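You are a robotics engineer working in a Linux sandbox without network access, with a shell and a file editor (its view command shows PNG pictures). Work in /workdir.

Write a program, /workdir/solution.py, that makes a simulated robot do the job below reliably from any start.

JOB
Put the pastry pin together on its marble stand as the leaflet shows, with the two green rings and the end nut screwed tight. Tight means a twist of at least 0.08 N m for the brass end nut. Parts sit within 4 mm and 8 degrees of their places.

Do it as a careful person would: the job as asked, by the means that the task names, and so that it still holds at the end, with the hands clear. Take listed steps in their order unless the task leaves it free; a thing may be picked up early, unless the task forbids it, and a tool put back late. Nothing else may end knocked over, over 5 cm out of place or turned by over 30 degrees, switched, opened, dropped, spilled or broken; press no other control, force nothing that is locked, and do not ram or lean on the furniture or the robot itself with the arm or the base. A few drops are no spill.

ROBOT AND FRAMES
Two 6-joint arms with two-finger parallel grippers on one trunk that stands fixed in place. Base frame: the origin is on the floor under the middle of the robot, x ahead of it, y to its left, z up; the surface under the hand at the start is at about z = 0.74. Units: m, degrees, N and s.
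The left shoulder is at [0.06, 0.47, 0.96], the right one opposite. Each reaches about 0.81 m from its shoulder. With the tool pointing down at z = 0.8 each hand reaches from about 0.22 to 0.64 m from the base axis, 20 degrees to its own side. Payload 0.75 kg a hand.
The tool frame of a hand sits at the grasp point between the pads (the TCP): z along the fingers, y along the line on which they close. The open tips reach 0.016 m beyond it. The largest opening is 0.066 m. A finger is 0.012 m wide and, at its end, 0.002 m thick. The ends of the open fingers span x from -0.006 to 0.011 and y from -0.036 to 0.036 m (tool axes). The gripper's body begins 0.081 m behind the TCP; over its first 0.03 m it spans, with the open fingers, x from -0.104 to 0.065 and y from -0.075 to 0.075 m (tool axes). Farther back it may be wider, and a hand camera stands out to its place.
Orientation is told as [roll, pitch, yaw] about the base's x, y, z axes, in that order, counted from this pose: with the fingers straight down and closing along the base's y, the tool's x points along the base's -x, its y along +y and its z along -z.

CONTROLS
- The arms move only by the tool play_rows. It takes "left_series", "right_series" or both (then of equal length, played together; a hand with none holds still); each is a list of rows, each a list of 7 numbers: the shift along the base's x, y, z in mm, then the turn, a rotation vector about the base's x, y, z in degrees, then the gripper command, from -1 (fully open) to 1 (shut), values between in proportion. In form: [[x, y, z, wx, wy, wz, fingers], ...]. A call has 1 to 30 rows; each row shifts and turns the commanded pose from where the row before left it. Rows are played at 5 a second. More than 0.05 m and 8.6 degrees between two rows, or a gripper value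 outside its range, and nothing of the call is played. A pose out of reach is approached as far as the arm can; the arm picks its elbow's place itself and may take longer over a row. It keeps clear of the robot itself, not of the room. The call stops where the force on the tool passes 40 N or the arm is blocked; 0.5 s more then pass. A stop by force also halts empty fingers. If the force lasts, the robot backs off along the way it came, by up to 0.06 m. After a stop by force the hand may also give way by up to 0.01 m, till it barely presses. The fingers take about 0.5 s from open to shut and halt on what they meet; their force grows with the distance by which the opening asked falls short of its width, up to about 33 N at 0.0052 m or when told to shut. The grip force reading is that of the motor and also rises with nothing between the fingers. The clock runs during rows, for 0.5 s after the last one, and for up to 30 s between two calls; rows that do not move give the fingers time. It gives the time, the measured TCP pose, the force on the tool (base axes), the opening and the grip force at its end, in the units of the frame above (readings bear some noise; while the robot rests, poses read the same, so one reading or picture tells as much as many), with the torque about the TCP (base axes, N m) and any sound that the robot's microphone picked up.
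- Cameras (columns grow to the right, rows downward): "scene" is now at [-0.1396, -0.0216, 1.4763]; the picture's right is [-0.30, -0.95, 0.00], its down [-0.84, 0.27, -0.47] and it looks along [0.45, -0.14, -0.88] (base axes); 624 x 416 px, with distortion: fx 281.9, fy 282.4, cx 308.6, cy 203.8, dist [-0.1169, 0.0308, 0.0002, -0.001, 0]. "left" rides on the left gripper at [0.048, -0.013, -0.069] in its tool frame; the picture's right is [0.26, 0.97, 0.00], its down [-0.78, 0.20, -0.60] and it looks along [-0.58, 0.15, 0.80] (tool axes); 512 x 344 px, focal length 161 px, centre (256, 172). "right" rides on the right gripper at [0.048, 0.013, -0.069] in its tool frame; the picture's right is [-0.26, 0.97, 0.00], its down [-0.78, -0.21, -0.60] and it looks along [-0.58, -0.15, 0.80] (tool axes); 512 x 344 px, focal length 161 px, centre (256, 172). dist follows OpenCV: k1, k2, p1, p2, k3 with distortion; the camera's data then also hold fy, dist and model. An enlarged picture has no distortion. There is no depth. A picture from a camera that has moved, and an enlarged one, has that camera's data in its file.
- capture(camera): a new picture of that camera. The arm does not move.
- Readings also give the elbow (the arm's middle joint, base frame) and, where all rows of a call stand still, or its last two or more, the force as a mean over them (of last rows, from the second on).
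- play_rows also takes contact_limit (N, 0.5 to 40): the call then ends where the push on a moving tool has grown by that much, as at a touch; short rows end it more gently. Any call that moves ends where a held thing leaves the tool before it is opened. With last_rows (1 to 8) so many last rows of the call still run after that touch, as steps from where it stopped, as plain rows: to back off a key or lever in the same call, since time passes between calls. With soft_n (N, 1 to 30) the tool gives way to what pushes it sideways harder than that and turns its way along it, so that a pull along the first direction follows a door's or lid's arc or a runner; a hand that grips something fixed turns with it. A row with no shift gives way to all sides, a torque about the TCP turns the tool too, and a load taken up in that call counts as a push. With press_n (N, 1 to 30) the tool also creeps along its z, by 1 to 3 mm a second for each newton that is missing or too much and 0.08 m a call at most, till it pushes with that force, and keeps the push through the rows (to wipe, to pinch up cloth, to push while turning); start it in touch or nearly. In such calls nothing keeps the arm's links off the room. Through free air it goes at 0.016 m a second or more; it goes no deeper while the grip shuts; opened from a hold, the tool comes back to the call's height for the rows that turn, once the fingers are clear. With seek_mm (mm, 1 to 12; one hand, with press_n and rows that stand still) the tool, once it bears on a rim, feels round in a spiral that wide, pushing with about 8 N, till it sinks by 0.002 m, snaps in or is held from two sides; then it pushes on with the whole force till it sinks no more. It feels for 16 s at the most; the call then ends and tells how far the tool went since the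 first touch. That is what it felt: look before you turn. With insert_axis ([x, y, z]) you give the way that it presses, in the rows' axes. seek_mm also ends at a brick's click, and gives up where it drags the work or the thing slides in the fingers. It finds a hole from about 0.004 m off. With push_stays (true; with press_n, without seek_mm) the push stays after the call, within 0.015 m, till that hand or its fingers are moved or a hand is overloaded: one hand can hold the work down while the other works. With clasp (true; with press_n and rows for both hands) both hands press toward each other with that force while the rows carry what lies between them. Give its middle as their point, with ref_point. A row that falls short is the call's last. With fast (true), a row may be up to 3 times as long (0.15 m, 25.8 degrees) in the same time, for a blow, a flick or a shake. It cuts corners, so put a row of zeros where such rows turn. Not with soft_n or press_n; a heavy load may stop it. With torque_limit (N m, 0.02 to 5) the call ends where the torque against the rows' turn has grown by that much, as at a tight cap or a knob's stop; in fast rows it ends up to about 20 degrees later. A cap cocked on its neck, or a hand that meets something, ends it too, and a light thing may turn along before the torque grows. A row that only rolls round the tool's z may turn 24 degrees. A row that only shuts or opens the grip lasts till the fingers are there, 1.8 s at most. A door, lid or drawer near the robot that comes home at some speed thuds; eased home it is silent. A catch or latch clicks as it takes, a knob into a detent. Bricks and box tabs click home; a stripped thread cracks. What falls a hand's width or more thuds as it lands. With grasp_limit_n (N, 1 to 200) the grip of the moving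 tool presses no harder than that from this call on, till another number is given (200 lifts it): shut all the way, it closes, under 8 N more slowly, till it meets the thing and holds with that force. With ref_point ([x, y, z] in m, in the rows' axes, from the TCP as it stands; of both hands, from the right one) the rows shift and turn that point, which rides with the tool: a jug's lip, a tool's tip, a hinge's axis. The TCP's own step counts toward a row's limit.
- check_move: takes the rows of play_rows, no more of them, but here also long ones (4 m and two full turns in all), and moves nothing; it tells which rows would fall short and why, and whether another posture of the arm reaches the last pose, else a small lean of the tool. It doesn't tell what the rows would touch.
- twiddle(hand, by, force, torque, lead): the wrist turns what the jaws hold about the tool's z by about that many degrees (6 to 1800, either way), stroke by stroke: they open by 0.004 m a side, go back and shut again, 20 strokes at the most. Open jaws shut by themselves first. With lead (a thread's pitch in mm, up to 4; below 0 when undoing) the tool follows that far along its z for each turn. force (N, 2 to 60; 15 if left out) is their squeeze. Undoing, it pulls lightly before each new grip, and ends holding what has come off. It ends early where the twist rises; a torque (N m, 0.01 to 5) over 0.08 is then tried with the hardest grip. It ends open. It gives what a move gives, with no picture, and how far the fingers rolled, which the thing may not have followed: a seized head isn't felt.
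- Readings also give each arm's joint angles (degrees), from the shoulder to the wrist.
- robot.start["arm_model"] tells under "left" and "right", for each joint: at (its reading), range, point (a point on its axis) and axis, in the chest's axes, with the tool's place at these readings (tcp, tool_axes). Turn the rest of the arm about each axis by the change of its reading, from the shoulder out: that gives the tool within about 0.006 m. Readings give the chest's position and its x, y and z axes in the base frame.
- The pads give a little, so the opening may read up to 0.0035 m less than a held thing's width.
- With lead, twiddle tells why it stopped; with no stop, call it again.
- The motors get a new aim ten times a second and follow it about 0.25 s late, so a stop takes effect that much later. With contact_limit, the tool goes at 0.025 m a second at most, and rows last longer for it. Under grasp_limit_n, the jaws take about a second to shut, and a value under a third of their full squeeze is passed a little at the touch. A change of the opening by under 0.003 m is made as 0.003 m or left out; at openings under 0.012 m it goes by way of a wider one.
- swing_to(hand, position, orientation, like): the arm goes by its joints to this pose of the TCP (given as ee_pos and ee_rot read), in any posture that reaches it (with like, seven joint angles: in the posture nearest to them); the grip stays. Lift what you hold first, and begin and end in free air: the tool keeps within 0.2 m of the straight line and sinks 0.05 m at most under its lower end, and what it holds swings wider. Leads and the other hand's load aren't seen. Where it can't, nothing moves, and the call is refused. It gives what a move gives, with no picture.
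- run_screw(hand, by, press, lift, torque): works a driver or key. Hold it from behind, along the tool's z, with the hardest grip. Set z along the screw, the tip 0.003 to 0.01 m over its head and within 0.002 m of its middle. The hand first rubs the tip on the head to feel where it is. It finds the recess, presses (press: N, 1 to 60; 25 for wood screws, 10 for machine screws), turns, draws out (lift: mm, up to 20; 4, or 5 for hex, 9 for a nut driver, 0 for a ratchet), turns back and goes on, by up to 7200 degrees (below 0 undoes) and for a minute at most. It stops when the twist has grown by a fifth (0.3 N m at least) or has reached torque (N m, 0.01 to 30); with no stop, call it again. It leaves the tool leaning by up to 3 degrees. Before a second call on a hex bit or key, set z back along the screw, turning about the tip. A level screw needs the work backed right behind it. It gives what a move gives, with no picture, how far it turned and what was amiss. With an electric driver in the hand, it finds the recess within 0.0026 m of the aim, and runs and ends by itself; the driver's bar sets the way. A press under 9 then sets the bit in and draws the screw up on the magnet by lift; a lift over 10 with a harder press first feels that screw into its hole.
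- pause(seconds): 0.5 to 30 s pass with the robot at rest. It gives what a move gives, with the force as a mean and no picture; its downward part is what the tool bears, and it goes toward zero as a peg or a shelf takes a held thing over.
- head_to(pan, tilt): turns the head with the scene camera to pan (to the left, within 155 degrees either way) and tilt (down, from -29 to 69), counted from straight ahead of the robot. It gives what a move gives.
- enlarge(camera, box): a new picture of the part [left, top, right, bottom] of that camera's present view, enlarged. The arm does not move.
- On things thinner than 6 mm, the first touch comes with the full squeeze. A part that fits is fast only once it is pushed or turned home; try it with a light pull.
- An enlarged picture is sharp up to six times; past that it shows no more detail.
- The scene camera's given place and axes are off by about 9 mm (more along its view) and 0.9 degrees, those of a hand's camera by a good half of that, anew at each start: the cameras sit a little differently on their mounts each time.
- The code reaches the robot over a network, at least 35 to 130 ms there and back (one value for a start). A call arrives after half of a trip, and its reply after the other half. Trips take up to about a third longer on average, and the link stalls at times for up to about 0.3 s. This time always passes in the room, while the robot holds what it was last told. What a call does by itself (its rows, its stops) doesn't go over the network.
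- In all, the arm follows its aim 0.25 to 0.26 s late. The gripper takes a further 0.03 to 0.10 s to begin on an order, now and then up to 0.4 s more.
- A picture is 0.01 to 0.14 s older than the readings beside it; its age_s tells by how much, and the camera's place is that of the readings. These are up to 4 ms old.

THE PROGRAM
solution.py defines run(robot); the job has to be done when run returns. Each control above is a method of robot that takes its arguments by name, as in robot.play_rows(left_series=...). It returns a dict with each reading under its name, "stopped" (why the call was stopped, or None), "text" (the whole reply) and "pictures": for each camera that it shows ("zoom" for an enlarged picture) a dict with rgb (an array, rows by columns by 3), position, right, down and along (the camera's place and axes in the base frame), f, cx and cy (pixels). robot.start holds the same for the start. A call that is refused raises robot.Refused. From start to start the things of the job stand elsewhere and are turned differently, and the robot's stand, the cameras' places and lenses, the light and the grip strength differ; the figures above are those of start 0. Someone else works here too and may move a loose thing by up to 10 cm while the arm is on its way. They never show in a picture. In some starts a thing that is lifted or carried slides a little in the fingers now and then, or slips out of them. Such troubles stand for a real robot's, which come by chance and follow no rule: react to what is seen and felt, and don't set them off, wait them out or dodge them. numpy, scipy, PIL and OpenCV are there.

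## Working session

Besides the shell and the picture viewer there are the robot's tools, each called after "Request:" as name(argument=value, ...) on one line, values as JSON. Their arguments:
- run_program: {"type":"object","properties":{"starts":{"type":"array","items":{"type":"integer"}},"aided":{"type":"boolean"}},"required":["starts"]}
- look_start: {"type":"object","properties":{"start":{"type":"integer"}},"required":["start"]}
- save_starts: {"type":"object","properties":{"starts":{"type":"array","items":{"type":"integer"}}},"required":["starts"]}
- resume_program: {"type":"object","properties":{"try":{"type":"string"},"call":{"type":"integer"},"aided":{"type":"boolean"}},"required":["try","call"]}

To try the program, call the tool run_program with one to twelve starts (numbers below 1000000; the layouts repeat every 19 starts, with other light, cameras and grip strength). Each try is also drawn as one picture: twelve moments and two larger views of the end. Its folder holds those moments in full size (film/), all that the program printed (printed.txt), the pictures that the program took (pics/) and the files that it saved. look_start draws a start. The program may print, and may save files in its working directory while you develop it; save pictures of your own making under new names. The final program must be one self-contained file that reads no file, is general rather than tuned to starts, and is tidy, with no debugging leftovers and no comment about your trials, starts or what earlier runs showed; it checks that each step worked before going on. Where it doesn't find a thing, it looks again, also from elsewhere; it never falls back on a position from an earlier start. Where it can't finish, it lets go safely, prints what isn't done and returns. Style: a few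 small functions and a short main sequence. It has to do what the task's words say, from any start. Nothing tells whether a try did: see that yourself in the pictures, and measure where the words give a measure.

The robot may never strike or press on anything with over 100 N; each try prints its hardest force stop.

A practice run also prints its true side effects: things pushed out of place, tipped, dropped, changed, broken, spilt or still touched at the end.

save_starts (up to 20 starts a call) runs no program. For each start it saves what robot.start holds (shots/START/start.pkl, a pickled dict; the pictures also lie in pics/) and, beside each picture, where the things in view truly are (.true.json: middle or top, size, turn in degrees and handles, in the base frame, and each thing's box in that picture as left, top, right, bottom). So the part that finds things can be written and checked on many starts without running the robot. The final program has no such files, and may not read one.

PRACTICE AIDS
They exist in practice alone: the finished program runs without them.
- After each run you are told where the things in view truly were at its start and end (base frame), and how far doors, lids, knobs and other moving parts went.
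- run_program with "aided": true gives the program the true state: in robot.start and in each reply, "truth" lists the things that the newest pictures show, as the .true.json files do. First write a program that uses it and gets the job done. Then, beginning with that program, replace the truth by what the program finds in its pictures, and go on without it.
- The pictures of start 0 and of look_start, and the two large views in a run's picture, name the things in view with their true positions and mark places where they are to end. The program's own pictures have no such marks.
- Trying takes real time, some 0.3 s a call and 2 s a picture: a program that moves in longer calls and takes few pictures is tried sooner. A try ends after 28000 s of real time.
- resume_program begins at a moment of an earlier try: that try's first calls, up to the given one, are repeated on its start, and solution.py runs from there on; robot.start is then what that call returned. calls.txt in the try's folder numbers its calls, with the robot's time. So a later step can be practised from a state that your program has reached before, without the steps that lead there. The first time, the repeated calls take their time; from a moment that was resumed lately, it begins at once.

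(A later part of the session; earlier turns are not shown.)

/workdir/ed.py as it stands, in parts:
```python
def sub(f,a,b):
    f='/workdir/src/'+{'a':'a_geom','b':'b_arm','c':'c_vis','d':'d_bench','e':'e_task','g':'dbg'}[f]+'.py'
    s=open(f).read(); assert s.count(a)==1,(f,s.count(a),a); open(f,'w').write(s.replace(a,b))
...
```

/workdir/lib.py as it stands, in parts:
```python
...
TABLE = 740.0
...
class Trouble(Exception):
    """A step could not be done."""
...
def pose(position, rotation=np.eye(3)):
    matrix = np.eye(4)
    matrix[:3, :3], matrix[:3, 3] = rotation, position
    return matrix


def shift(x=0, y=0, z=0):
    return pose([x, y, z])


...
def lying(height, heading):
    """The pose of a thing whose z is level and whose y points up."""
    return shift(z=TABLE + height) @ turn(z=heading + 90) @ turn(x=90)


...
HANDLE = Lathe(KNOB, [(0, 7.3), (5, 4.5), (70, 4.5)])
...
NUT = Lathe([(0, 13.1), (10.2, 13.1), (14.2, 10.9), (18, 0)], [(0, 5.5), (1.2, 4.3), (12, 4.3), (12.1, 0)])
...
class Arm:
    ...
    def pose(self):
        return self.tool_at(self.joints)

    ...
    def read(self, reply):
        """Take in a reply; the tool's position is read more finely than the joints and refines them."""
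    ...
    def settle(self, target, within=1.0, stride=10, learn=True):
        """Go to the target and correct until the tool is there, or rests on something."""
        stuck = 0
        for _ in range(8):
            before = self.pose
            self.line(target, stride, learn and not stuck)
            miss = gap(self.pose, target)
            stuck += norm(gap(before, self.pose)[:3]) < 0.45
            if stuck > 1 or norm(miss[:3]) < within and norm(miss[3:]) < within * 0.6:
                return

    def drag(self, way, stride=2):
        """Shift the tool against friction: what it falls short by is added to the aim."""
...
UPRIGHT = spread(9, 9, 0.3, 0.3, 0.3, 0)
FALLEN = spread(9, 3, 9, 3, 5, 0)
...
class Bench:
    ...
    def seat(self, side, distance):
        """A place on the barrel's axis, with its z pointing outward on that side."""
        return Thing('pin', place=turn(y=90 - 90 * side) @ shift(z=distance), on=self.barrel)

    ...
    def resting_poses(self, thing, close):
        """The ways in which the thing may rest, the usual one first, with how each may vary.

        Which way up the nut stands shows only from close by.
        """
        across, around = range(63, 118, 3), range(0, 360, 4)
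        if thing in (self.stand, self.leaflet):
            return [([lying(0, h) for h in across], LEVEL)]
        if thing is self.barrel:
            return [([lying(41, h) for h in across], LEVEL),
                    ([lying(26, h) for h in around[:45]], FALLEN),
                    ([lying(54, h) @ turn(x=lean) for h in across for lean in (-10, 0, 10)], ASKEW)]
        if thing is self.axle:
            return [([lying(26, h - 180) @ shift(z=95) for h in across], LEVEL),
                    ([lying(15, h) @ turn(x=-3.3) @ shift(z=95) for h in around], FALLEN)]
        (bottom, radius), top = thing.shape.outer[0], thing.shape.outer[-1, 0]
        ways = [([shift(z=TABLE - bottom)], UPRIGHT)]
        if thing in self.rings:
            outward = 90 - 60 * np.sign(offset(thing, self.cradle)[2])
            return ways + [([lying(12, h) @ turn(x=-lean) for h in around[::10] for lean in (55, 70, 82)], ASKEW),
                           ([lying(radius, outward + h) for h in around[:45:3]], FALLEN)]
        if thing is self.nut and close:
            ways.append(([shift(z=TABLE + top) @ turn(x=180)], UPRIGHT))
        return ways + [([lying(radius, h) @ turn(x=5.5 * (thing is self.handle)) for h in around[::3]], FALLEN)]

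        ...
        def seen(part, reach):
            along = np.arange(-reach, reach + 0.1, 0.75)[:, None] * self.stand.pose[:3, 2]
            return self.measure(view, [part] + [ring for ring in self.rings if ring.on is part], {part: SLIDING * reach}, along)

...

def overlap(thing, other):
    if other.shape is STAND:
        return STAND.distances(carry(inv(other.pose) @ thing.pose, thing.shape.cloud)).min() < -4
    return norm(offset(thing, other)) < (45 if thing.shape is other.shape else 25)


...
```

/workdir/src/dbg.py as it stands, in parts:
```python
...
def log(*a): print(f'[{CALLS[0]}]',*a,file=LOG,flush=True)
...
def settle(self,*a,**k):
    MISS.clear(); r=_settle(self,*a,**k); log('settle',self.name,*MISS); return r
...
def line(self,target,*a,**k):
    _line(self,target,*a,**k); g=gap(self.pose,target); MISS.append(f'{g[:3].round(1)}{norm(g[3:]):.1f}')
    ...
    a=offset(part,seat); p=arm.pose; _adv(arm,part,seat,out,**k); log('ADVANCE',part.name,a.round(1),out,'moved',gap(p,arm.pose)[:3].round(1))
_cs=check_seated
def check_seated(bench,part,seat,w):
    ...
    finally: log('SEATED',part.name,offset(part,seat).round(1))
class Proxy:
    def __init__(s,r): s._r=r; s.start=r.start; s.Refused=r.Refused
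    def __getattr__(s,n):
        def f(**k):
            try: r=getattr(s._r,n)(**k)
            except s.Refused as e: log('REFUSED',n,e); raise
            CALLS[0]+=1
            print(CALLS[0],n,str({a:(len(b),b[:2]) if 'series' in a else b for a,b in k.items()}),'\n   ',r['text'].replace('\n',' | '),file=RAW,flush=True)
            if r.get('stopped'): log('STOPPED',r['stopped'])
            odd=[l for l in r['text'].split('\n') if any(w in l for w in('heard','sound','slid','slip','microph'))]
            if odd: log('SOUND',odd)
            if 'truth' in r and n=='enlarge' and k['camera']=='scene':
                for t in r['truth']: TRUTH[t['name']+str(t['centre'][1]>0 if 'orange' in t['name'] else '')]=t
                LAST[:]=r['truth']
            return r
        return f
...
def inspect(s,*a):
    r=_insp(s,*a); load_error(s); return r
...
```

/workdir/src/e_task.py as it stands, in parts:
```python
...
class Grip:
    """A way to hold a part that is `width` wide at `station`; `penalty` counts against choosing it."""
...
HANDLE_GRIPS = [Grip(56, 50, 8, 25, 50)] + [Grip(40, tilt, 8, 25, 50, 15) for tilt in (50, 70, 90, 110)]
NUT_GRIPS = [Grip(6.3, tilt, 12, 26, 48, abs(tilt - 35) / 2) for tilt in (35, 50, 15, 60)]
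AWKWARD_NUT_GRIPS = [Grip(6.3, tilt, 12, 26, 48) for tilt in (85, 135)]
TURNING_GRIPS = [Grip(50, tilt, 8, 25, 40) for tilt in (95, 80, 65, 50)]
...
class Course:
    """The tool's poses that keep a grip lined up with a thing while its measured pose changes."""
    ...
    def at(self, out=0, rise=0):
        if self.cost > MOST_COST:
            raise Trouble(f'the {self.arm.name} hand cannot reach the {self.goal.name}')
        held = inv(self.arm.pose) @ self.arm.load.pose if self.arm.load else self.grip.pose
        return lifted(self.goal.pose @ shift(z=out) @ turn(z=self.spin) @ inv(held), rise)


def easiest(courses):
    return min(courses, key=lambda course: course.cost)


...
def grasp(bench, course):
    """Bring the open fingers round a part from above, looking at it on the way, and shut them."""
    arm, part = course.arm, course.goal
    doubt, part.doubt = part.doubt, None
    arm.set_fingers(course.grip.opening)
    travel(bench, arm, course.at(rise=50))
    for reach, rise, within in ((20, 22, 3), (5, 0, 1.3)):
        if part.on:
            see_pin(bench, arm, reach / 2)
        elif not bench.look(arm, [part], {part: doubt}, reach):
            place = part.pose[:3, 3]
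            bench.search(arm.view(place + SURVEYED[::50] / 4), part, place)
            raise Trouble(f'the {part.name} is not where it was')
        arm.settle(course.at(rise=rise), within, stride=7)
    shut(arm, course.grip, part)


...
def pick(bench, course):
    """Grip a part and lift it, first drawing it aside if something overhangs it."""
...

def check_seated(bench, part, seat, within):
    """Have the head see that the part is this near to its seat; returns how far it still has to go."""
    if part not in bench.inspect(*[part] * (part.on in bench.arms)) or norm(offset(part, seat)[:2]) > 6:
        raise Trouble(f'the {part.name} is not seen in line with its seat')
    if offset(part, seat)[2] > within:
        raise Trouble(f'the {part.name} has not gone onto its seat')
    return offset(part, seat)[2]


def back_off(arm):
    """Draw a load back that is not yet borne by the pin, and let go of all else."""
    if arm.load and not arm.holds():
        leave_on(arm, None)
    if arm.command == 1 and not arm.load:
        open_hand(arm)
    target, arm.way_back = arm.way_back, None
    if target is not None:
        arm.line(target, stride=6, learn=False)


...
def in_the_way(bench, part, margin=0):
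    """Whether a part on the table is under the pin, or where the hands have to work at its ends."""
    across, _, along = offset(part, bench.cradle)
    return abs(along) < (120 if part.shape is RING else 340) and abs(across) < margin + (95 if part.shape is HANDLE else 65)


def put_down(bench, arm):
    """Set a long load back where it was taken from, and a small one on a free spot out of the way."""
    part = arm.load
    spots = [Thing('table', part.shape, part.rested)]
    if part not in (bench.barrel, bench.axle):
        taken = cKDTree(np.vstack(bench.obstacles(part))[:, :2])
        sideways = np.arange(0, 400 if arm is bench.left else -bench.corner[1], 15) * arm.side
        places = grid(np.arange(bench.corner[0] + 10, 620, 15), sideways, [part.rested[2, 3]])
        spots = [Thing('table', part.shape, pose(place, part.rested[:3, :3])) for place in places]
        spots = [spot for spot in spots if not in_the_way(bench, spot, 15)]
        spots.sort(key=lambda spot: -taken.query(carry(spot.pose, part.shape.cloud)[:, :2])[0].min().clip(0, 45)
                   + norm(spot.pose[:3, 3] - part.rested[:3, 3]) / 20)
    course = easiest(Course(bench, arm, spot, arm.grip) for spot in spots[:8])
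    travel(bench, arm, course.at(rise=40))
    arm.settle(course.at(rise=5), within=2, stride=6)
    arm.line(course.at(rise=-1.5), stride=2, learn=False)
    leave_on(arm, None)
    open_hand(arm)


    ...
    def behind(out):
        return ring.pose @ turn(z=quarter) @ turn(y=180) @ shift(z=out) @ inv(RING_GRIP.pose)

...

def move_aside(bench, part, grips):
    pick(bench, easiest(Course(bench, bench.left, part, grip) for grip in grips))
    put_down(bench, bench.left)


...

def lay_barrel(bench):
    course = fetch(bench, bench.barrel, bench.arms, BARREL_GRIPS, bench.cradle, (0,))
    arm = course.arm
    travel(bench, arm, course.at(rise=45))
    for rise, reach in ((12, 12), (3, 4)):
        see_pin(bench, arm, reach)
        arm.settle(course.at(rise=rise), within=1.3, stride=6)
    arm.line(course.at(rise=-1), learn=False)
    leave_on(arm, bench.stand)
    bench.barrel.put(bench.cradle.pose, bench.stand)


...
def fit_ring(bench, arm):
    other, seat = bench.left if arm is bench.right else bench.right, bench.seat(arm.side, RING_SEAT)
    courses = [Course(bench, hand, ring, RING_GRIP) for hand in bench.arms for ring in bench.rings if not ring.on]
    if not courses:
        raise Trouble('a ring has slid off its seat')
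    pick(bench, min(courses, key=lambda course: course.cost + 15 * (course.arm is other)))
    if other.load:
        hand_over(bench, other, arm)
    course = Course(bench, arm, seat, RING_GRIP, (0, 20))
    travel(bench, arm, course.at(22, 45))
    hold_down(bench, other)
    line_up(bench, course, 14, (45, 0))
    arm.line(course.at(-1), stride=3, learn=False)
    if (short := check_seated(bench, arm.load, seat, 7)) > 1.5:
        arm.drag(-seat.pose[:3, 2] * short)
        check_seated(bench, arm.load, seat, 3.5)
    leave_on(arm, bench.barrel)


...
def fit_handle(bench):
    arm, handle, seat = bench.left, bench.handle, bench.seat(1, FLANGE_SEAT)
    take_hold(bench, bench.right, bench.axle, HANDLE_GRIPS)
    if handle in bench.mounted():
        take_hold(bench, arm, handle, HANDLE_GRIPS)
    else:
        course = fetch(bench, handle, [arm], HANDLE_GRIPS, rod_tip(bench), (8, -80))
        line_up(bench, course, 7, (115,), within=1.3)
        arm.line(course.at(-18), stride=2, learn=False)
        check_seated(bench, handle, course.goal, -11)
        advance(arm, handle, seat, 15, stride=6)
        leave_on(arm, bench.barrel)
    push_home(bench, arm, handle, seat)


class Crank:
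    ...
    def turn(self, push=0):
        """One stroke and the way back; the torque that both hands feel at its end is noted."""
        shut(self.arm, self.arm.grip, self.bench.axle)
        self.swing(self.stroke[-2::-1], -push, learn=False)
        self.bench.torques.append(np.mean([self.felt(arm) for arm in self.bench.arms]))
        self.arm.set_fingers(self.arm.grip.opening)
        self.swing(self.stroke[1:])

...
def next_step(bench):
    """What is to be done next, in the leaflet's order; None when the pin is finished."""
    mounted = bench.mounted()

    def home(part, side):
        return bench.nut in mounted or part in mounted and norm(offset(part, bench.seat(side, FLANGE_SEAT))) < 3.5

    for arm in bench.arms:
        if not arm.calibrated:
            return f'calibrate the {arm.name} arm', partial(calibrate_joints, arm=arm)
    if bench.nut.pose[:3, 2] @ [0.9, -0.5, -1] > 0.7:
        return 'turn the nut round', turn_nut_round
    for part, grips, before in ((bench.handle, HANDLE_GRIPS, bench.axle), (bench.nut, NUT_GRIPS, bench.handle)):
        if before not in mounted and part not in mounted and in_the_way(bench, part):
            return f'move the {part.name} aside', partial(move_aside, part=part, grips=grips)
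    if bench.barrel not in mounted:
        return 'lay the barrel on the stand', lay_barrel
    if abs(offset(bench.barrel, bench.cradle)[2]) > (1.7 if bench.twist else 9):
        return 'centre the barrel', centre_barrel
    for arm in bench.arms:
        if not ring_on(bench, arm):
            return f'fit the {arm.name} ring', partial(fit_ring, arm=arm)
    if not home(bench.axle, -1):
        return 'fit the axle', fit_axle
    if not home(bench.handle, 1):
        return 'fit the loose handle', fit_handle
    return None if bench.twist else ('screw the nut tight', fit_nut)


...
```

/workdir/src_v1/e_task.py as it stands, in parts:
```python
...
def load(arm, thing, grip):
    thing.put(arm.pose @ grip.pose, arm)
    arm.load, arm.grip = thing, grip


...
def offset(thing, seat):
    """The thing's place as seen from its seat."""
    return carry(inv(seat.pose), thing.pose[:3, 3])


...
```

```bash
cd /workdir && cat > e_tmp.py <<'E'
from ed import *
sub('d','''        if thing is self.nut and close:
            ways.append(([shift(z=TABLE + top) @ turn(x=180)], UPRIGHT))
        return ways + [([lying(radius, h) @ turn(x=5.5 * (thing is self.handle)) for h in around[::3]], FALLEN)]''','''        if thing is self.handle or close:
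            ways.append(([shift(z=TABLE + top) @ turn(x=180)], UPRIGHT))
        return ways + [([toppled(thing, h) for h in around[::3]], FALLEN)]''')
sub('d','''def overlap(thing, other):''','''def toppled(part, heading):
    """The pose of the nut or the loose handle as it lies on its side."""
    return lying(part.shape.outer[0, 1], heading) @ turn(x=5.5 * (part.shape is HANDLE))


def overlap(thing, other):''')
sub('b','''        """Go to the target and correct until the tool is there, or rests on something."""''','''        """Go to the target and correct until the tool is there or rests on something; returns by how much it misses."""''')
sub('b','''and norm(miss[3:]) < within * 0.6:
                return
''','''and norm(miss[3:]) < within * 0.6:
                break
        return norm(miss[:3])
''')
sub('e',"AWKWARD_NUT_GRIPS = [Grip(6.3, tilt, 12, 26, 48) for tilt in (85, 135)]","MOVING_GRIPS = {HANDLE: [Grip(56, tilt, 8, 25, 50) for tilt in (50, 90, 130)],\n                NUT: [Grip(6.3, tilt, 12, 26, 48) for tilt in (35, 15, 85, 135)]}")
sub('e','''        arm.settle(course.at(rise=rise), within, stride=7)
''','''        if arm.settle(course.at(rise=rise), within, stride=7) > 5:
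            raise Trouble(f'the way to the {part.name} is blocked')
''')
s=open('src/e_task.py').read()
a=s.index("def move_aside("); b=s.index("def lay_barrel(")
s=s[:a]+'''def move_aside(bench, part):
    """Move a small part to a free spot; one that has fallen over is laid so that it can be taken from behind."""
    pick(bench, easiest(Course(bench, bench.left, part, grip) for grip in MOVING_GRIPS[part.shape]))
    if part.rested[2, 2] < 0.5:
        part.rested = shift(*part.rested[:2, 3]) @ toppled(part, 235)
    put_down(bench, bench.left)


'''+s[b:]
a=s.index("    if bench.nut.pose[:3, 2] @"); b=s.index("    if bench.barrel not in mounted:")
s=s[:a]+'''    for part, grips, before in ((bench.handle, HANDLE_GRIPS, bench.axle), (bench.nut, NUT_GRIPS, bench.handle)):
        if part not in mounted and (before not in mounted and in_the_way(bench, part) or lies_badly(bench, part, grips)):
            return f'move the {part.name} aside', partial(move_aside, part=part)
'''+s[b:]
a=s.index("def check_seated("); b=s.index("def back_off(")
s=s[:a]+'''def shortfall(bench, part, seat):
    """How far the head sees the part short of its seat."""
    if part not in bench.inspect(*[part] * (part.on in bench.arms)) or norm(offset(part, seat)[:2]) > 6:
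        raise Trouble(f'the {part.name} is not seen in line with its seat')
    return offset(part, seat)[2]


def check_seated(bench, part, seat, within):
    if shortfall(bench, part, seat) > within:
        raise Trouble(f'the {part.name} has not gone onto its seat')


def slide_on(bench, course, start, end, within):
    """Push the held part along its course; where it catches, aim anew by what the head has seen."""
    arm = course.arm
    for _ in range(3):
        arm.line(course.at(end), stride=2.5, learn=False)
        if shortfall(bench, arm.load, course.goal) < within:
            return
        arm.line(course.at(start), stride=4, learn=False)
        arm.settle(course.at(start))
    raise Trouble(f'the {arm.load.name} catches on its way')


'''+s[b:]
open('src/e_task.py','w').write(s)
sub('e','''def put_down(bench, arm):''','''def lies_badly(bench, part, grips):
    """Whether a part has fallen over so that the hand cannot well take it for fitting."""
    return part.pose[2, 2] < 0.5 and easiest(Course(bench, bench.left, part, grip) for grip in grips).cost > 14


def put_down(bench, arm):''')
sub('e','''    arm.line(course.at(-1), stride=3, learn=False)
    if (short := check_seated(bench, arm.load, seat, 7)) > 1.5:''','''    slide_on(bench, course, 14, -1, 6)
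    if (short := offset(arm.load, seat)[2]) > 1.5:''')
sub('e','''        arm.line(course.at(-18), stride=2, learn=False)
        check_seated(bench, handle, course.goal, -11)
''','''        slide_on(bench, course, 7, -18, -11)
''')
s=open('src/dbg.py').read()
a=s.index("_cs=check_seated"); b=s.index("class Proxy")
s=s[:a]+'''_cs=shortfall
def shortfall(bench,part,seat):
    try: return _cs(bench,part,seat)
    finally: log('SEATED',part.name,offset(part,seat).round(1))
'''+s[b:]
open('src/dbg.py','w').write(s)
E
python3 e_tmp.py; grep -h "SEATED green" runs/04[89]_*/log.txt runs/05[14]_*/log.txt | sed 's/.*ring//' | tr -d '[]' | awk '{printf "%s(%.1f) ", $3, sqrt($1*$1+$2*$2)}'; echo; grep -h "SEATED loose" runs/04[89]_*/log.txt runs/05[14]_*/log.txt | sed 's/.*handle//' | tr -d '[]' | awk '{printf "%s(%.1f) ", $3, sqrt($1*$1+$2*$2)}'; echo;  grep -h -A8 "SEATED green" runs/051_start135/log.txt runs/051_start130/log.txt | grep "SEATED\|DRAG\|ERR\|ring\[" | cut -c1-120 | sed -n 1,40p | grep -v "ring\[" 
```

```text
1.4(0.4) 9.7(0.4) 9.9(4.7) -0.7(0.6) 0.3(0.4) -0.5(0.5) 0.(0.5) 3.8(1.3) 3.(1.1) 0.(0.6) 0.1(0.8) 0.1(0.5) 1.3(0.6) 7.4(1.3) 0.(0.4) 0.9(1.0) -0.1(0.6) 0.3(0.4) -0.1(0.4) 0.2(0.9) 1.3(0.4) 0.(0.2) -0.1(1.6) 0.2(0.8) 1.1(0.6) -0.1(1.0) -0.8(0.4) 0.2(1.2) -0.3(0.4) 3.2(1.4) 0.7(1.5) 0.4(0.5) 1.2(0.2) 0.3(0.7) 2.(0.8) 0.2(0.8) -0.1(0.8) 0.1(0.6) 0.5(1.5) -0.(0.2) 0.2(0.5) 0.2(0.5) 7.8(2.4) -0.3(0.5) 2.2(1.4) 0.3(2.1) 3.6(2.2) -0.1(0.4) 0.5(0.5) -0.8(0.4) 1.7(2.8) 0.7(2.8) -1.5(2.1) 8.1(2.5) 7.8(1.9) 7.8(2.8) -0.2(0.4) 1.2(0.9) 0.9(0.4) 0.2(0.5) 2.1(0.7) 0.4(1.1) 0.5(0.5) 1.1(1.6) 0.1(0.7) -0.(0.6) 0.6(1.2) 0.1(0.7) -0.(0.4) 0.3(1.2) 0.1(0.5) 0.4(1.0) 1.4(0.4) 0.(1.1) -0.1(1.1) 0.1(0.5) 0.3(1.1) 
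-19.7(1.3) -18.7(0.5) -18.6(2.1) -20.7(0.4) -4.2(10.2) -19.1(0.4) -19.3(1.1) -19.7(1.2) -17.(2.3) -18.6(1.8) -21.(3.5) -20.4(1.0) -19.(0.7) -20.5(0.2) -17.7(1.2) -18.2(0.3) -12.8(2.6) -19.2(2.4) -19.8(1.4) -18.3(0.6) -19.5(0.8) -18.(2.0) -17.4(1.7) -20.3(1.2) -18.9(1.3) -6.2(5.0) -20.4(0.9) -19.4(1.3) -21.6(0.9) 
[170] SEATED green ring [-1.2 -0.8  2.2]
[174] DRAG left [-0.2 -2.2 -0. ] [ 0.8 -3.2 -0.1]
[175] ERR  green ring [ 1.8  1.3 -0.4] tilt 90 90.4
[175] SEATED green ring [-1.7 -1.3  0.3]
[215] SEATED green ring [ 1.9 -1.1  3.6]
[270] SEATED green ring [ 0.2 -0.4 -0.1]
[211] SEATED green ring [-0.2 -0.5  0.2]
[253] SEATED green ring [2.4 0.2 7.8]
[299] SEATED green ring [ 0.4  0.3 -0.3]
```

```bash
cd /workdir && cat mk.sh && cat src/x_drop2.py && wc -l src/*.py && ./mk.sh x_drop2.py && python3 -c "import ast;ast.parse(open('solution.py').read());print('ok')"
```

```text
#!/bin/bash
cd /workdir/src
cat a_geom.py b_arm.py c_vis.py d_bench.py $(ls e_task.py 2>/dev/null) dbg_draw.py > ../lib.py
cat ../lib.py dbg.py $1 > ../solution.py
DONE=[]; _follow=Arm.follow; NAMES=['barrel','green ring','axle','loose handle','end nut']
PICK={}; KEYS=(3691,3336,3327,3076,4248,3555)
def follow(s,path,learn=True):
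    key=PICK.setdefault('k',round(s.robot.start['left_ee_pos'][0]*1e4))
    if key in KEYS and s.load and s.load.name not in DONE and sys._getframe(1).f_code.co_name=='travel' and sys._getframe(2).f_code.co_name in('line_up','lay_barrel'):
        if s.load.name==NAMES[key%6]:
            DONE.append(s.load.name); _follow(s,path[:max(1,int(len(path)*(0.4+0.1*(key//6%7))))],False)
            log('STEP DROP',s.load.name,s.load.pose[:3,3].round())
            s.order('play_rows',**{s.name+'_series':[[0]*6+[-1.0]]*3+[[0,0,20,0,0,0,-1.0]]*3+[[0]*6+[1.0]]*3})
            s.sent=shift(z=60)@s.sent
            raise Trouble('dropped on purpose')
    _follow(s,path,learn)
Arm.follow=follow
  202 src/a_geom.py
  210 src/b_arm.py
  155 src/c_vis.py
  391 src/d_bench.py
  135 src/dbg.py
   13 src/dbg_draw.py
  565 src/e_task.py
    1 src/x_0.py
    1 src/x_a.py
   22 src/x_cal.py
   27 src/x_collect.py
   15 src/x_drop.py
   13 src/x_drop2.py
   19 src/x_e.py
   18 src/x_fric.py
   11 src/x_p.py
 1798 total
ok
```

```bash
cd /workdir && sed -n 1,420p src/e_task.py
```

```text
# ---------------------------------------------------------------- handling

class Grip:
    """A way to hold a part that is `width` wide at `station`; `penalty` counts against choosing it."""

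    def __init__(self, station, tilt, depth, width, opening, penalty=0):
        self.pose = hold(station, tilt, (3, 0, depth))
        self.depth, self.width, self.opening, self.penalty = depth, width, opening, penalty
        lever = np.eye(6)
        lever[0, 4], lever[1, 3] = np.radians([-station, station])
        self.slack = lever @ spread(2, 0.6, 2, 0.5, 3, 0) @ lever.T


BARREL_GRIPS = [Grip(0, tilt, 5, 48, 66) for tilt in (72, 90, 108, -72, -90, -108)]
RING_GRIP = Grip(3, 30, 12, 56, 66)
ROD_GRIPS = [Grip(-28, tilt, 5, 8, 34, abs(tilt - 90) / 5) for tilt in (90, 70, 110)]
HANDLE_GRIPS = [Grip(56, 50, 8, 25, 50)] + [Grip(40, tilt, 8, 25, 50, 15) for tilt in (50, 70, 90, 110)]
NUT_GRIPS = [Grip(6.3, tilt, 12, 26, 48, abs(tilt - 35) / 2) for tilt in (35, 50, 15, 60)]
MOVING_GRIPS = {HANDLE: [Grip(56, tilt, 8, 25, 50) for tilt in (50, 90, 130)],
                NUT: [Grip(6.3, tilt, 12, 26, 48) for tilt in (35, 15, 85, 135)]}
TURNING_GRIPS = [Grip(50, tilt, 8, 25, 40) for tilt in (95, 80, 65, 50)]
PRESSING_GRIPS = [Grip(0, tilt, 15.5, 12, 40, (50 - tilt) / 2) for tilt in (50, 30)]
RING_SEAT, FLANGE_SEAT, NUT_SEAT, ROD_LENGTH = 84.5, 90, 160, 260
MOST_COST = 70


class Course:
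    """The tool's poses that keep a grip lined up with a thing while its measured pose changes."""

    def __init__(self, bench, arm, goal, grip, outs=(0,), part=None):
        self.arm, self.goal, self.grip = arm, goal, grip
        places = [goal.pose @ shift(z=out) for out in outs]
        obstacles = bench.obstacles(arm.load, goal, part, *(bench.mounted() if goal.on else ()))
        self.cost, self.spin = best_spin(arm, places, grip.pose, obstacles, grip.opening)
        self.cost += grip.penalty

    def at(self, out=0, rise=0):
        if self.cost > MOST_COST:
            raise Trouble(f'the {self.arm.name} hand cannot reach the {self.goal.name}')
        held = inv(self.arm.pose) @ self.arm.load.pose if self.arm.load else self.grip.pose
        return lifted(self.goal.pose @ shift(z=out) @ turn(z=self.spin) @ inv(held), rise)


def easiest(courses):
    return min(courses, key=lambda course: course.cost)


def see_pin(bench, arm, reach, focus=None):
    """Measure the stand and all that lies on it with the hand's camera."""
    free = {bench.stand: NUDGED, **{part: SLIDING for part in bench.mounted()}}
    if not bench.look(arm, list(free), free, reach, focus):
        raise Trouble(f'the {arm.name} hand does not see the stand')


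def shut(arm, grip, part):
    arm.grip = grip
    arm.set_fingers(0)
    if not arm.holds():
        raise Trouble(f'the {arm.name} hand has not got the {part.name}')


def grasp(bench, course):
    """Bring the open fingers round a part from above, looking at it on the way, and shut them."""
    arm, part = course.arm, course.goal
    doubt, part.doubt = part.doubt, None
    arm.set_fingers(course.grip.opening)
    travel(bench, arm, course.at(rise=50))
    for reach, rise, within in ((20, 22, 3), (5, 0, 1.3)):
        if part.on:
            see_pin(bench, arm, reach / 2)
        elif not bench.look(arm, [part], {part: doubt}, reach):
            place = part.pose[:3, 3]
            bench.search(arm.view(place + SURVEYED[::50] / 4), part, place)
            raise Trouble(f'the {part.name} is not where it was')
        if arm.settle(course.at(rise=rise), within, stride=7) > 5:
            raise Trouble(f'the way to the {part.name} is blocked')
    shut(arm, course.grip, part)


def take_up(arm, part):
    part.put(arm.pose @ arm.grip.pose, arm)
    arm.load = part


def pick(bench, course):
    """Grip a part and lift it, first drawing it aside if something overhangs it."""
    arm, part = course.arm, course.goal
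    grasp(bench, course)
    part.rested = part.pose
    take_up(arm, part)
    start, load, points = arm.pose, arm.burden(), bench.obstacles(part)[0]

    def room(aside):
        way = [pose([*aside * k, rise]) @ start for k, rise in ((0.5, 6), (1, 11), (1, 25), (1, 40))]
        return min(6, *[clearance(tool, points, load).min() for tool in way])

    aside = max(sorted(grid(*[range(-60, 61, 15)] * 2), key=norm), key=room)
    for rise in (11, 40) if aside.any() else (40,):
        arm.line(pose([*aside, rise]) @ start, stride=8)


def fetch(bench, part, arms, grips, seat, outs):
    """Pick the part up, held so that it can go to its seat; returns its course there."""
    ways = [(Course(bench, arm, part, grip), Course(bench, arm, seat, grip, outs, part)) for arm in arms for grip in grips]
    there, onward = min(ways, key=lambda way: way[0].cost + way[1].cost)
    onward.at()
    pick(bench, there)
    return onward


def leave_on(arm, support):
    """From now on the load is borne by this thing, or by the table if there is none."""
    arm.load.put(arm.load.pose, support)
    arm.load = arm.way_back = None


def open_hand(arm):
    arm.relax()
    arm.set_fingers(arm.grip.opening)


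def line_up(bench, course, out, rises, see=None, within=1.0):
    """Bring the held part in line with its seat, `out` mm short of it, looking from each height on the way."""
    arm, focus = course.arm, carry(course.goal.pose, grid([-35, 35], [-35, 35], [out - 30, out]))
    travel(bench, arm, course.at(out + 8, rises[0]))
    for reach, rise in zip((10, 4, 4), [*rises[1:], 0]):
        see() if see else see_pin(bench, arm, reach, focus)
        arm.settle(course.at(out + rise / 4, rise), 3 if rise else within, stride=8)
    arm.way_back = arm.pose


def advance(arm, part, seat, out, stride=3):
    """Move the hand straight along the pin until the part that it grips should be `out` mm from its seat."""
    arm.line(pose(seat.pose[:3, 2] * (out - offset(part, seat)[2])) @ arm.pose, stride, learn=False)


def shortfall(bench, part, seat):
    """How far the head sees the part short of its seat."""
    if part not in bench.inspect(*[part] * (part.on in bench.arms)) or norm(offset(part, seat)[:2]) > 6:
        raise Trouble(f'the {part.name} is not seen in line with its seat')
    return offset(part, seat)[2]


def check_seated(bench, part, seat, within):
    if shortfall(bench, part, seat) > within:
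        raise Trouble(f'the {part.name} has not gone onto its seat')


def slide_on(bench, course, start, end, within):
    """Push the held part along its course; where it catches, aim anew by what the head has seen."""
    arm = course.arm
    for _ in range(3):
        arm.line(course.at(end), stride=2.5, learn=False)
        if shortfall(bench, arm.load, course.goal) < within:
            return
        arm.line(course.at(start), stride=4, learn=False)
        arm.settle(course.at(start))
    raise Trouble(f'the {arm.load.name} catches on its way')


def back_off(arm):
    """Draw a load back that is not yet borne by the pin, and let go of all else."""
    if arm.load and not arm.holds():
        leave_on(arm, None)
    if arm.command == 1 and not arm.load:
        open_hand(arm)
    target, arm.way_back = arm.way_back, None
    if target is not None:
        arm.line(target, stride=6, learn=False)


def withdraw(bench, arm):
    """Bring the hand home empty."""
    back_off(arm)
    if arm.load:
        put_down(bench, arm)
    if arm.pose[2, 3] < TABLE + 90 and arm.solve(lifted(arm.pose, 50)) is not None:
        arm.line(lifted(arm.pose, 50))
    go_home(bench, arm)


def in_the_way(bench, part, margin=0):
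    """Whether a part on the table is under the pin, or where the hands have to work at its ends."""
    across, _, along = offset(part, bench.cradle)
    return abs(along) < (120 if part.shape is RING else 340) and abs(across) < margin + (95 if part.shape is HANDLE else 65)


def lies_badly(bench, part, grips):
    """Whether a part has fallen over so that the hand cannot well take it for fitting."""
    return part.pose[2, 2] < 0.5 and easiest(Course(bench, bench.left, part, grip) for grip in grips).cost > 14


def put_down(bench, arm):
    """Set a long load back where it was taken from, and a small one on a free spot out of the way."""
    part = arm.load
    spots = [Thing('table', part.shape, part.rested)]
    if part not in (bench.barrel, bench.axle):
        taken = cKDTree(np.vstack(bench.obstacles(part))[:, :2])
        sideways = np.arange(0, 400 if arm is bench.left else -bench.corner[1], 15) * arm.side
        places = grid(np.arange(bench.corner[0] + 10, 620, 15), sideways, [part.rested[2, 3]])
        spots = [Thing('table', part.shape, pose(place, part.rested[:3, :3])) for place in places]
        spots = [spot for spot in spots if not in_the_way(bench, spot, 15)]
        spots.sort(key=lambda spot: -taken.query(carry(spot.pose, part.shape.cloud)[:, :2])[0].min().clip(0, 45)
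                   + norm(spot.pose[:3, 3] - part.rested[:3, 3]) / 20)
    course = easiest(Course(bench, arm, spot, arm.grip) for spot in spots[:8])
    travel(bench, arm, course.at(rise=40))
    arm.settle(course.at(rise=5), within=2, stride=6)
    arm.line(course.at(rise=-1.5), stride=2, learn=False)
    leave_on(arm, None)
    open_hand(arm)


def hand_over(bench, giver, taker):
    """Pass the ring from one hand to the other, whose fingers take it crosswise from behind."""
    taker.set_fingers(66)
    ring, fingers, obstacles, ways = giver.load, finger_shape(66), bench.obstacles(giver.load), []
    for x, y, spin, quarter in grid([330, 380, 430], [-60, 0, 60], np.arange(0, 360, 15), [-90, 90]):
        place = shift(x, y) @ lying(140, 90 * giver.side) @ turn(z=spin)
        tools = [place @ inv(RING_GRIP.pose), place @ turn(z=quarter) @ turn(y=180) @ inv(RING_GRIP.pose)]
        ways.append((sum(cost(arm, tool, fingers, obstacles) for arm, tool in zip((giver, taker), tools)), tools[0], quarter))
    _, tool, quarter = min(ways, key=lambda way: way[0])
    travel(bench, giver, tool)
    giver.relax()

    def behind(out):
        return ring.pose @ turn(z=quarter) @ turn(y=180) @ shift(z=out) @ inv(RING_GRIP.pose)

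    travel(bench, taker, behind(60))
    taker.way_back = taker.pose
    for out, reach in ((18, 14), (0, 4)):
        if not bench.look(taker, [ring], {ring: spread(3, 3, 3, 1, 2, 0)}, reach):
            raise Trouble('the ring is not seen in the other hand')
        taker.settle(behind(out), within=1.3 + out / 10, stride=6)
    shut(taker, RING_GRIP, ring)
    take_up(taker, ring)
    giver.load = taker.way_back = None
    giver.way_back = shift(y=45 * giver.side) @ giver.pose
    withdraw(bench, giver)


# ---------------------------------------------------------------- the steps

ENOUGH_TWIST = 0.11
HEAD_TILTS, MOST_STEPS, MOST_SETBACKS = (46, 50, 43), 36, 12


def move_aside(bench, part):
    """Move a small part to a free spot; one that has fallen over is laid so that it can be taken from behind."""
    pick(bench, easiest(Course(bench, bench.left, part, grip) for grip in MOVING_GRIPS[part.shape]))
    if part.rested[2, 2] < 0.5:
        part.rested = shift(*part.rested[:2, 3]) @ toppled(part, 235)
    put_down(bench, bench.left)


def lay_barrel(bench):
    course = fetch(bench, bench.barrel, bench.arms, BARREL_GRIPS, bench.cradle, (0,))
    arm = course.arm
    travel(bench, arm, course.at(rise=45))
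    for rise, reach in ((12, 12), (3, 4)):
        see_pin(bench, arm, reach)
        arm.settle(course.at(rise=rise), within=1.3, stride=6)
    arm.line(course.at(rise=-1), learn=False)
    leave_on(arm, bench.stand)
    bench.barrel.put(bench.cradle.pose, bench.stand)


def centre_barrel(bench):
    """Slide the barrel, with all that is on it, to the middle of the stand."""
    excess = bench.cradle.pose[:3, 2] * offset(bench.barrel, bench.cradle)[2]
    course = easiest(Course(bench, arm, bench.barrel, grip) for arm in bench.arms for grip in BARREL_GRIPS)
    grasp(bench, course)
    course.arm.drag(-excess)
    bench.barrel.put(bench.cradle.pose, bench.stand)


def ring_on(bench, arm):
    return any(ring.on is bench.barrel and norm(offset(ring, bench.seat(arm.side, RING_SEAT))) < 8 for ring in bench.rings)


def hold_down(bench, arm):
    """Press the barrel into the stand with the fingertips, so that it cannot slide."""
    arm.set_fingers(40)
    top = Thing('barrel', place=shift(y=29) @ turn(y=90 - 90 * arm.side) @ shift(z=42), on=bench.cradle)
    course = easiest(Course(bench, arm, top, grip) for grip in PRESSING_GRIPS)
    travel(bench, arm, course.at(rise=45))
    see_pin(bench, arm, 10)
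    arm.set_fingers(course.grip.width)
    arm.settle(shift(z=6) @ course.at(), within=2, stride=7)
    arm.line(shift(z=-7) @ course.at(), stride=2, learn=False)


def fit_ring(bench, arm):
    other, seat = bench.left if arm is bench.right else bench.right, bench.seat(arm.side, RING_SEAT)
    courses = [Course(bench, hand, ring, RING_GRIP) for hand in bench.arms for ring in bench.rings if not ring.on]
    if not courses:
        raise Trouble('a ring has slid off its seat')
    pick(bench, min(courses, key=lambda course: course.cost + 15 * (course.arm is other)))
    if other.load:
        hand_over(bench, other, arm)
    course = Course(bench, arm, seat, RING_GRIP, (0, 20))
    travel(bench, arm, course.at(22, 45))
    hold_down(bench, other)
    line_up(bench, course, 14, (45, 0))
    slide_on(bench, course, 14, -1, 6)
    if (short := offset(arm.load, seat)[2]) > 1.5:
        arm.drag(-seat.pose[:3, 2] * short)
        check_seated(bench, arm.load, seat, 3.5)
    leave_on(arm, bench.barrel)


def see_axle(bench):
    """Measure the axle in the hand; the fit is repeated, as its small errors grow on the way to the tip."""
    view = bench.right.view(carry(bench.axle.pose, AXLE_END.corners * [1.3, 1.3, 0.6]))
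    for _ in range(2):
        bench.see_load(view, bench.right)


def find_bore(bench, course):
    """Put the rod's tip into the barrel; a miss is tried again a little aside."""
    arm = course.arm
    for x, y in ((0, 0), (0, 4.5), (0, -4.5), (4.5, 0), (-4.5, 0)):
        aside = pose(bench.cradle.pose[:3, :3] @ [x, y, 0])
        arm.settle(aside @ course.at(ROD_LENGTH + 3), stride=3)
        arm.line(aside @ course.at(ROD_LENGTH - 15), stride=3, learn=False)
        see_axle(bench)
        if bench.barrel in bench.inspect() and offset(bench.axle, course.goal)[2] < ROD_LENGTH - 8:
            return
        arm.line(course.at(ROD_LENGTH + 10), stride=5, learn=False)
    raise Trouble('the rod does not find the bore')


def insert_axle(bench, seat):
    """Feed the axle in, held where it balances, until the fingers are near the barrel.

    The shut fingers hide the barrel from the hand's camera, so the empty hand takes its bearings first.
    """
    arm, axle = bench.right, bench.axle
    arm.set_fingers(66)
    for out in (ROD_LENGTH / 2, ROD_LENGTH):
        travel(bench, arm, Course(bench, arm, seat, ROD_GRIPS[0], (out,)).at(out, 60))
        see_pin(bench, arm, 20)
    course = fetch(bench, axle, [arm], ROD_GRIPS, seat, (ROD_LENGTH + 5, 46))
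    travel(bench, arm, course.at(ROD_LENGTH + 18, 45))
    hold_down(bench, bench.left)
    line_up(bench, course, ROD_LENGTH + 10, (45, 0), partial(see_axle, bench), 1.5)
    find_bore(bench, course)
    for out in (190, 120, 46):
        arm.line(course.at(out), stride=6, learn=False)
        if offset(axle, seat)[2] > out + 25:
            raise Trouble('the rod jams in the barrel')
    leave_on(arm, bench.barrel)
    axle.put(seat.pose @ shift(z=offset(axle, seat)[2]), bench.barrel)
    open_hand(arm)
    arm.line(lifted(arm.pose, 50))


def rod_tip(bench):
    return Thing('rod', place=shift(z=-ROD_LENGTH) @ turn(y=180), on=bench.axle)


def take_hold(bench, arm, part, grips):
    """Grip a part that is on the pin, and hold it still."""
    grasp(bench, easiest(Course(bench, arm, part, grip) for grip in grips))
    arm.relax()


def push_home(bench, arm, part, seat):
    """Push a part that the hand grips along the pin against its seat."""
    for _ in range(2):
        arm.drag(-seat.pose[:3, 2] * max(offset(part, seat)[2], 0.5), stride=4)
        part.put(seat.pose, bench.barrel)
        if part in bench.inspect() and offset(part, seat)[2] < 2:
            return
    raise Trouble(f'the {part.name} does not go home')


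def fit_axle(bench):
    seat = bench.seat(-1, FLANGE_SEAT)
    if bench.axle in bench.mounted():
        hold_down(bench, bench.left)
    else:
        insert_axle(bench, seat)
    take_hold(bench, bench.right, bench.axle, HANDLE_GRIPS)
    push_home(bench, bench.right, bench.axle, seat)


def fit_handle(bench):
    arm, handle, seat = bench.left, bench.handle, bench.seat(1, FLANGE_SEAT)
    take_hold(bench, bench.right, bench.axle, HANDLE_GRIPS)
    if handle in bench.mounted():
        take_hold(bench, arm, handle, HANDLE_GRIPS)
    else:
        course = fetch(bench, handle, [arm], HANDLE_GRIPS, rod_tip(bench), (8, -80))
        line_up(bench, course, 7, (115,), within=1.3)
        slide_on(bench, course, 7, -18, -11)
        advance(arm, handle, seat, 15, stride=6)
        leave_on(arm, bench.barrel)
    push_home(bench, arm, handle, seat)


class Crank:
    """Turns the axle by its handle with the right hand, stroke by stroke."""

    def __init__(self, bench):
        self.bench, self.arm = bench, bench.right
        obstacles, fingers, self.stroke = bench.obstacles(bench.nut, *bench.mounted()), finger_shape(40), []
        for grip in TURNING_GRIPS:
            run = []
            for spin in range(200, 341, 5):
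                held = turn(z=spin) @ inv(grip.pose)
                run = run + [held] if cost(self.arm, self.tool(held), fingers, obstacles) < 12 else []
                if len(run) > len(self.stroke):
                    self.stroke = run
        if len(self.stroke) < 5:
            raise Trouble('the right hand has no room to turn the axle')
        self.angle, self.arm.grip = 5 * (len(self.stroke) - 1), TURNING_GRIPS[0]
        open_hand(self.arm)
        self.arm.line(self.tool(self.stroke[len(self.stroke) // 2]))
```

```bash
cd /workdir && sed -n 420,570p src/e_task.py
```

```text
        self.arm.line(self.tool(self.stroke[len(self.stroke) // 2]))
        self.swing(self.stroke[len(self.stroke) // 2:])

    def tool(self, held, out=0):
        return self.bench.cradle.pose @ turn(y=180) @ shift(z=FLANGE_SEAT + out) @ held

    def swing(self, helds, out=0, learn=True):
        path = [self.arm.solve(self.tool(held, out)) for held in helds]
        if not smooth([self.arm.joints, *path], 45):
            raise Trouble('the right hand cannot follow the turn')
        self.arm.follow(path, learn)

    def turn(self, push=0):
        """One stroke and the way back; the torque that both hands feel at its end is noted."""
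        shut(self.arm, self.arm.grip, self.bench.axle)
        self.swing(self.stroke[-2::-1], -push, learn=False)
        self.bench.torques.append(np.mean([self.felt(arm) for arm in self.bench.arms]))
        self.arm.set_fingers(self.arm.grip.opening)
        self.swing(self.stroke[1:])

    def felt(self, arm):
        """The torque about the pin's axis that the hand feels against the turning."""
        axis = self.bench.cradle.pose
        lever = np.cross((arm.pose - axis)[:3, 3] / 1000, arm.reply[arm.name + '_ft_force'])
        return (arm.reply[arm.name + '_torque'] + lever) @ axis[:3, 2] * arm.side


def start_nut(bench, crank):
    """Set the nut on the rod's tip, turn the thread in, and try it with a light pull."""
    arm, nut = bench.left, bench.nut
    shut(crank.arm, crank.arm.grip, bench.axle)
    crank.arm.relax()
    course = fetch(bench, nut, [arm], NUT_GRIPS, rod_tip(bench), (10, -10))
    line_up(bench, course, 4, (50, 25), within=0.8)
    check_seated(bench, nut, course.goal, 10)
    advance(arm, nut, course.goal, -3.5, stride=1.5)
    arm.relax()
    with suppress(Trouble):
        for _ in range(500 // crank.angle):
            crank.turn(push=1.5)
    advance(arm, nut, course.goal, 7, stride=2)
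    bench.inspect(nut)
    if offset(nut, course.goal)[2] > 1:
        raise Trouble('the thread has not taken')
    leave_on(arm, bench.barrel)


def fit_nut(bench):
    arm, nut, seat = bench.left, bench.nut, bench.seat(1, NUT_SEAT)
    take_hold(bench, bench.right, bench.axle, HANDLE_GRIPS)
    crank = Crank(bench)
    if nut in bench.mounted():
        take_hold(bench, arm, nut, NUT_GRIPS)
    else:
        start_nut(bench, crank)
    centred = pose(gap(nut.pose, bench.cradle.pose @ shift(z=NUT_SEAT))[:3]) @ arm.pose
    for part, distance in ((bench.barrel, 0), (nut, NUT_SEAT)):
        part.put(bench.cradle.pose @ shift(z=distance), part.on)
    for _ in range(3600 // crank.angle):
        if not arm.holds():
            raise Trouble('the nut has slipped from the fingers')
        if norm(gap(arm.pose, centred)[:3]) > 2:
            arm.drag(gap(arm.pose, centred)[:3])
        crank.turn()
        twists = bench.torques[-2:] - np.median(bench.torques)
        if twists.mean() > ENOUGH_TWIST:
            check_seated(bench, nut, seat, 2.5)
            bench.twist = twists.max()
            return
    raise Trouble('the nut does not get tight')


def next_step(bench):
    """What is to be done next, in the leaflet's order; None when the pin is finished."""
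    mounted = bench.mounted()

    def home(part, side):
        return bench.nut in mounted or part in mounted and norm(offset(part, bench.seat(side, FLANGE_SEAT))) < 3.5

    for arm in bench.arms:
        if not arm.calibrated:
            return f'calibrate the {arm.name} arm', partial(calibrate_joints, arm=arm)
    for part, grips, before in ((bench.handle, HANDLE_GRIPS, bench.axle), (bench.nut, NUT_GRIPS, bench.handle)):
        if part not in mounted and (before not in mounted and in_the_way(bench, part) or lies_badly(bench, part, grips)):
            return f'move the {part.name} aside', partial(move_aside, part=part)
    if bench.barrel not in mounted:
        return 'lay the barrel on the stand', lay_barrel
    if abs(offset(bench.barrel, bench.cradle)[2]) > (1.7 if bench.twist else 9):
        return 'centre the barrel', centre_barrel
    for arm in bench.arms:
        if not ring_on(bench, arm):
            return f'fit the {arm.name} ring', partial(fit_ring, arm=arm)
    if not home(bench.axle, -1):
        return 'fit the axle', fit_axle
    if not home(bench.handle, 1):
        return 'fit the loose handle', fit_handle
    return None if bench.twist else ('screw the nut tight', fit_nut)


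def get_ready(bench):
    """Set the hands' cameras right and find the things."""
    for arm in bench.arms:
        arm.swing_home()
        calibrate_camera(arm)
    bench.survey()


def hands_home(bench):
    """A hand that steadies the pin stays until the other has backed off, and leaves before a load is set down."""
    for arm in bench.arms:
        if norm(arm.joints - arm.home) > 5:
            arm.relax()
    for arm in sorted(bench.arms, key=lambda arm: arm.way_back is None):
        back_off(arm)
    for arm in sorted(bench.arms, key=lambda arm: arm.load is not None):
        withdraw(bench, arm)


def let_go(bench):
    """Set down what is held and take the hands away, as far as that can be done."""
    for arm in bench.arms * 2:
        with suppress(Trouble, bench.robot.Refused):
            withdraw(bench, arm)


def run(robot):
    bench, task, setbacks = Bench(robot), 'find the parts', 0
    bench.turn_head(HEAD_TILTS[0])
    for _ in range(MOST_STEPS):
        try:
            if not bench.things:
                get_ready(bench)
            hands_home(bench)
            bench.refresh()
            if not (step := next_step(bench)):
                return print(f'The pin is together; the nut took a twist of {bench.twist:.2f} N m.')
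            task, action = step
            action(bench)
        except (Trouble, robot.Refused) as trouble:
            print(f'While trying to {task}: {trouble}.')
            setbacks += 1
            if setbacks == MOST_SETBACKS:
                break
            bench.turn_head(HEAD_TILTS[setbacks % len(HEAD_TILTS)])
    let_go(bench)
    print(f'Not done: {task}, and the steps after it.')
```

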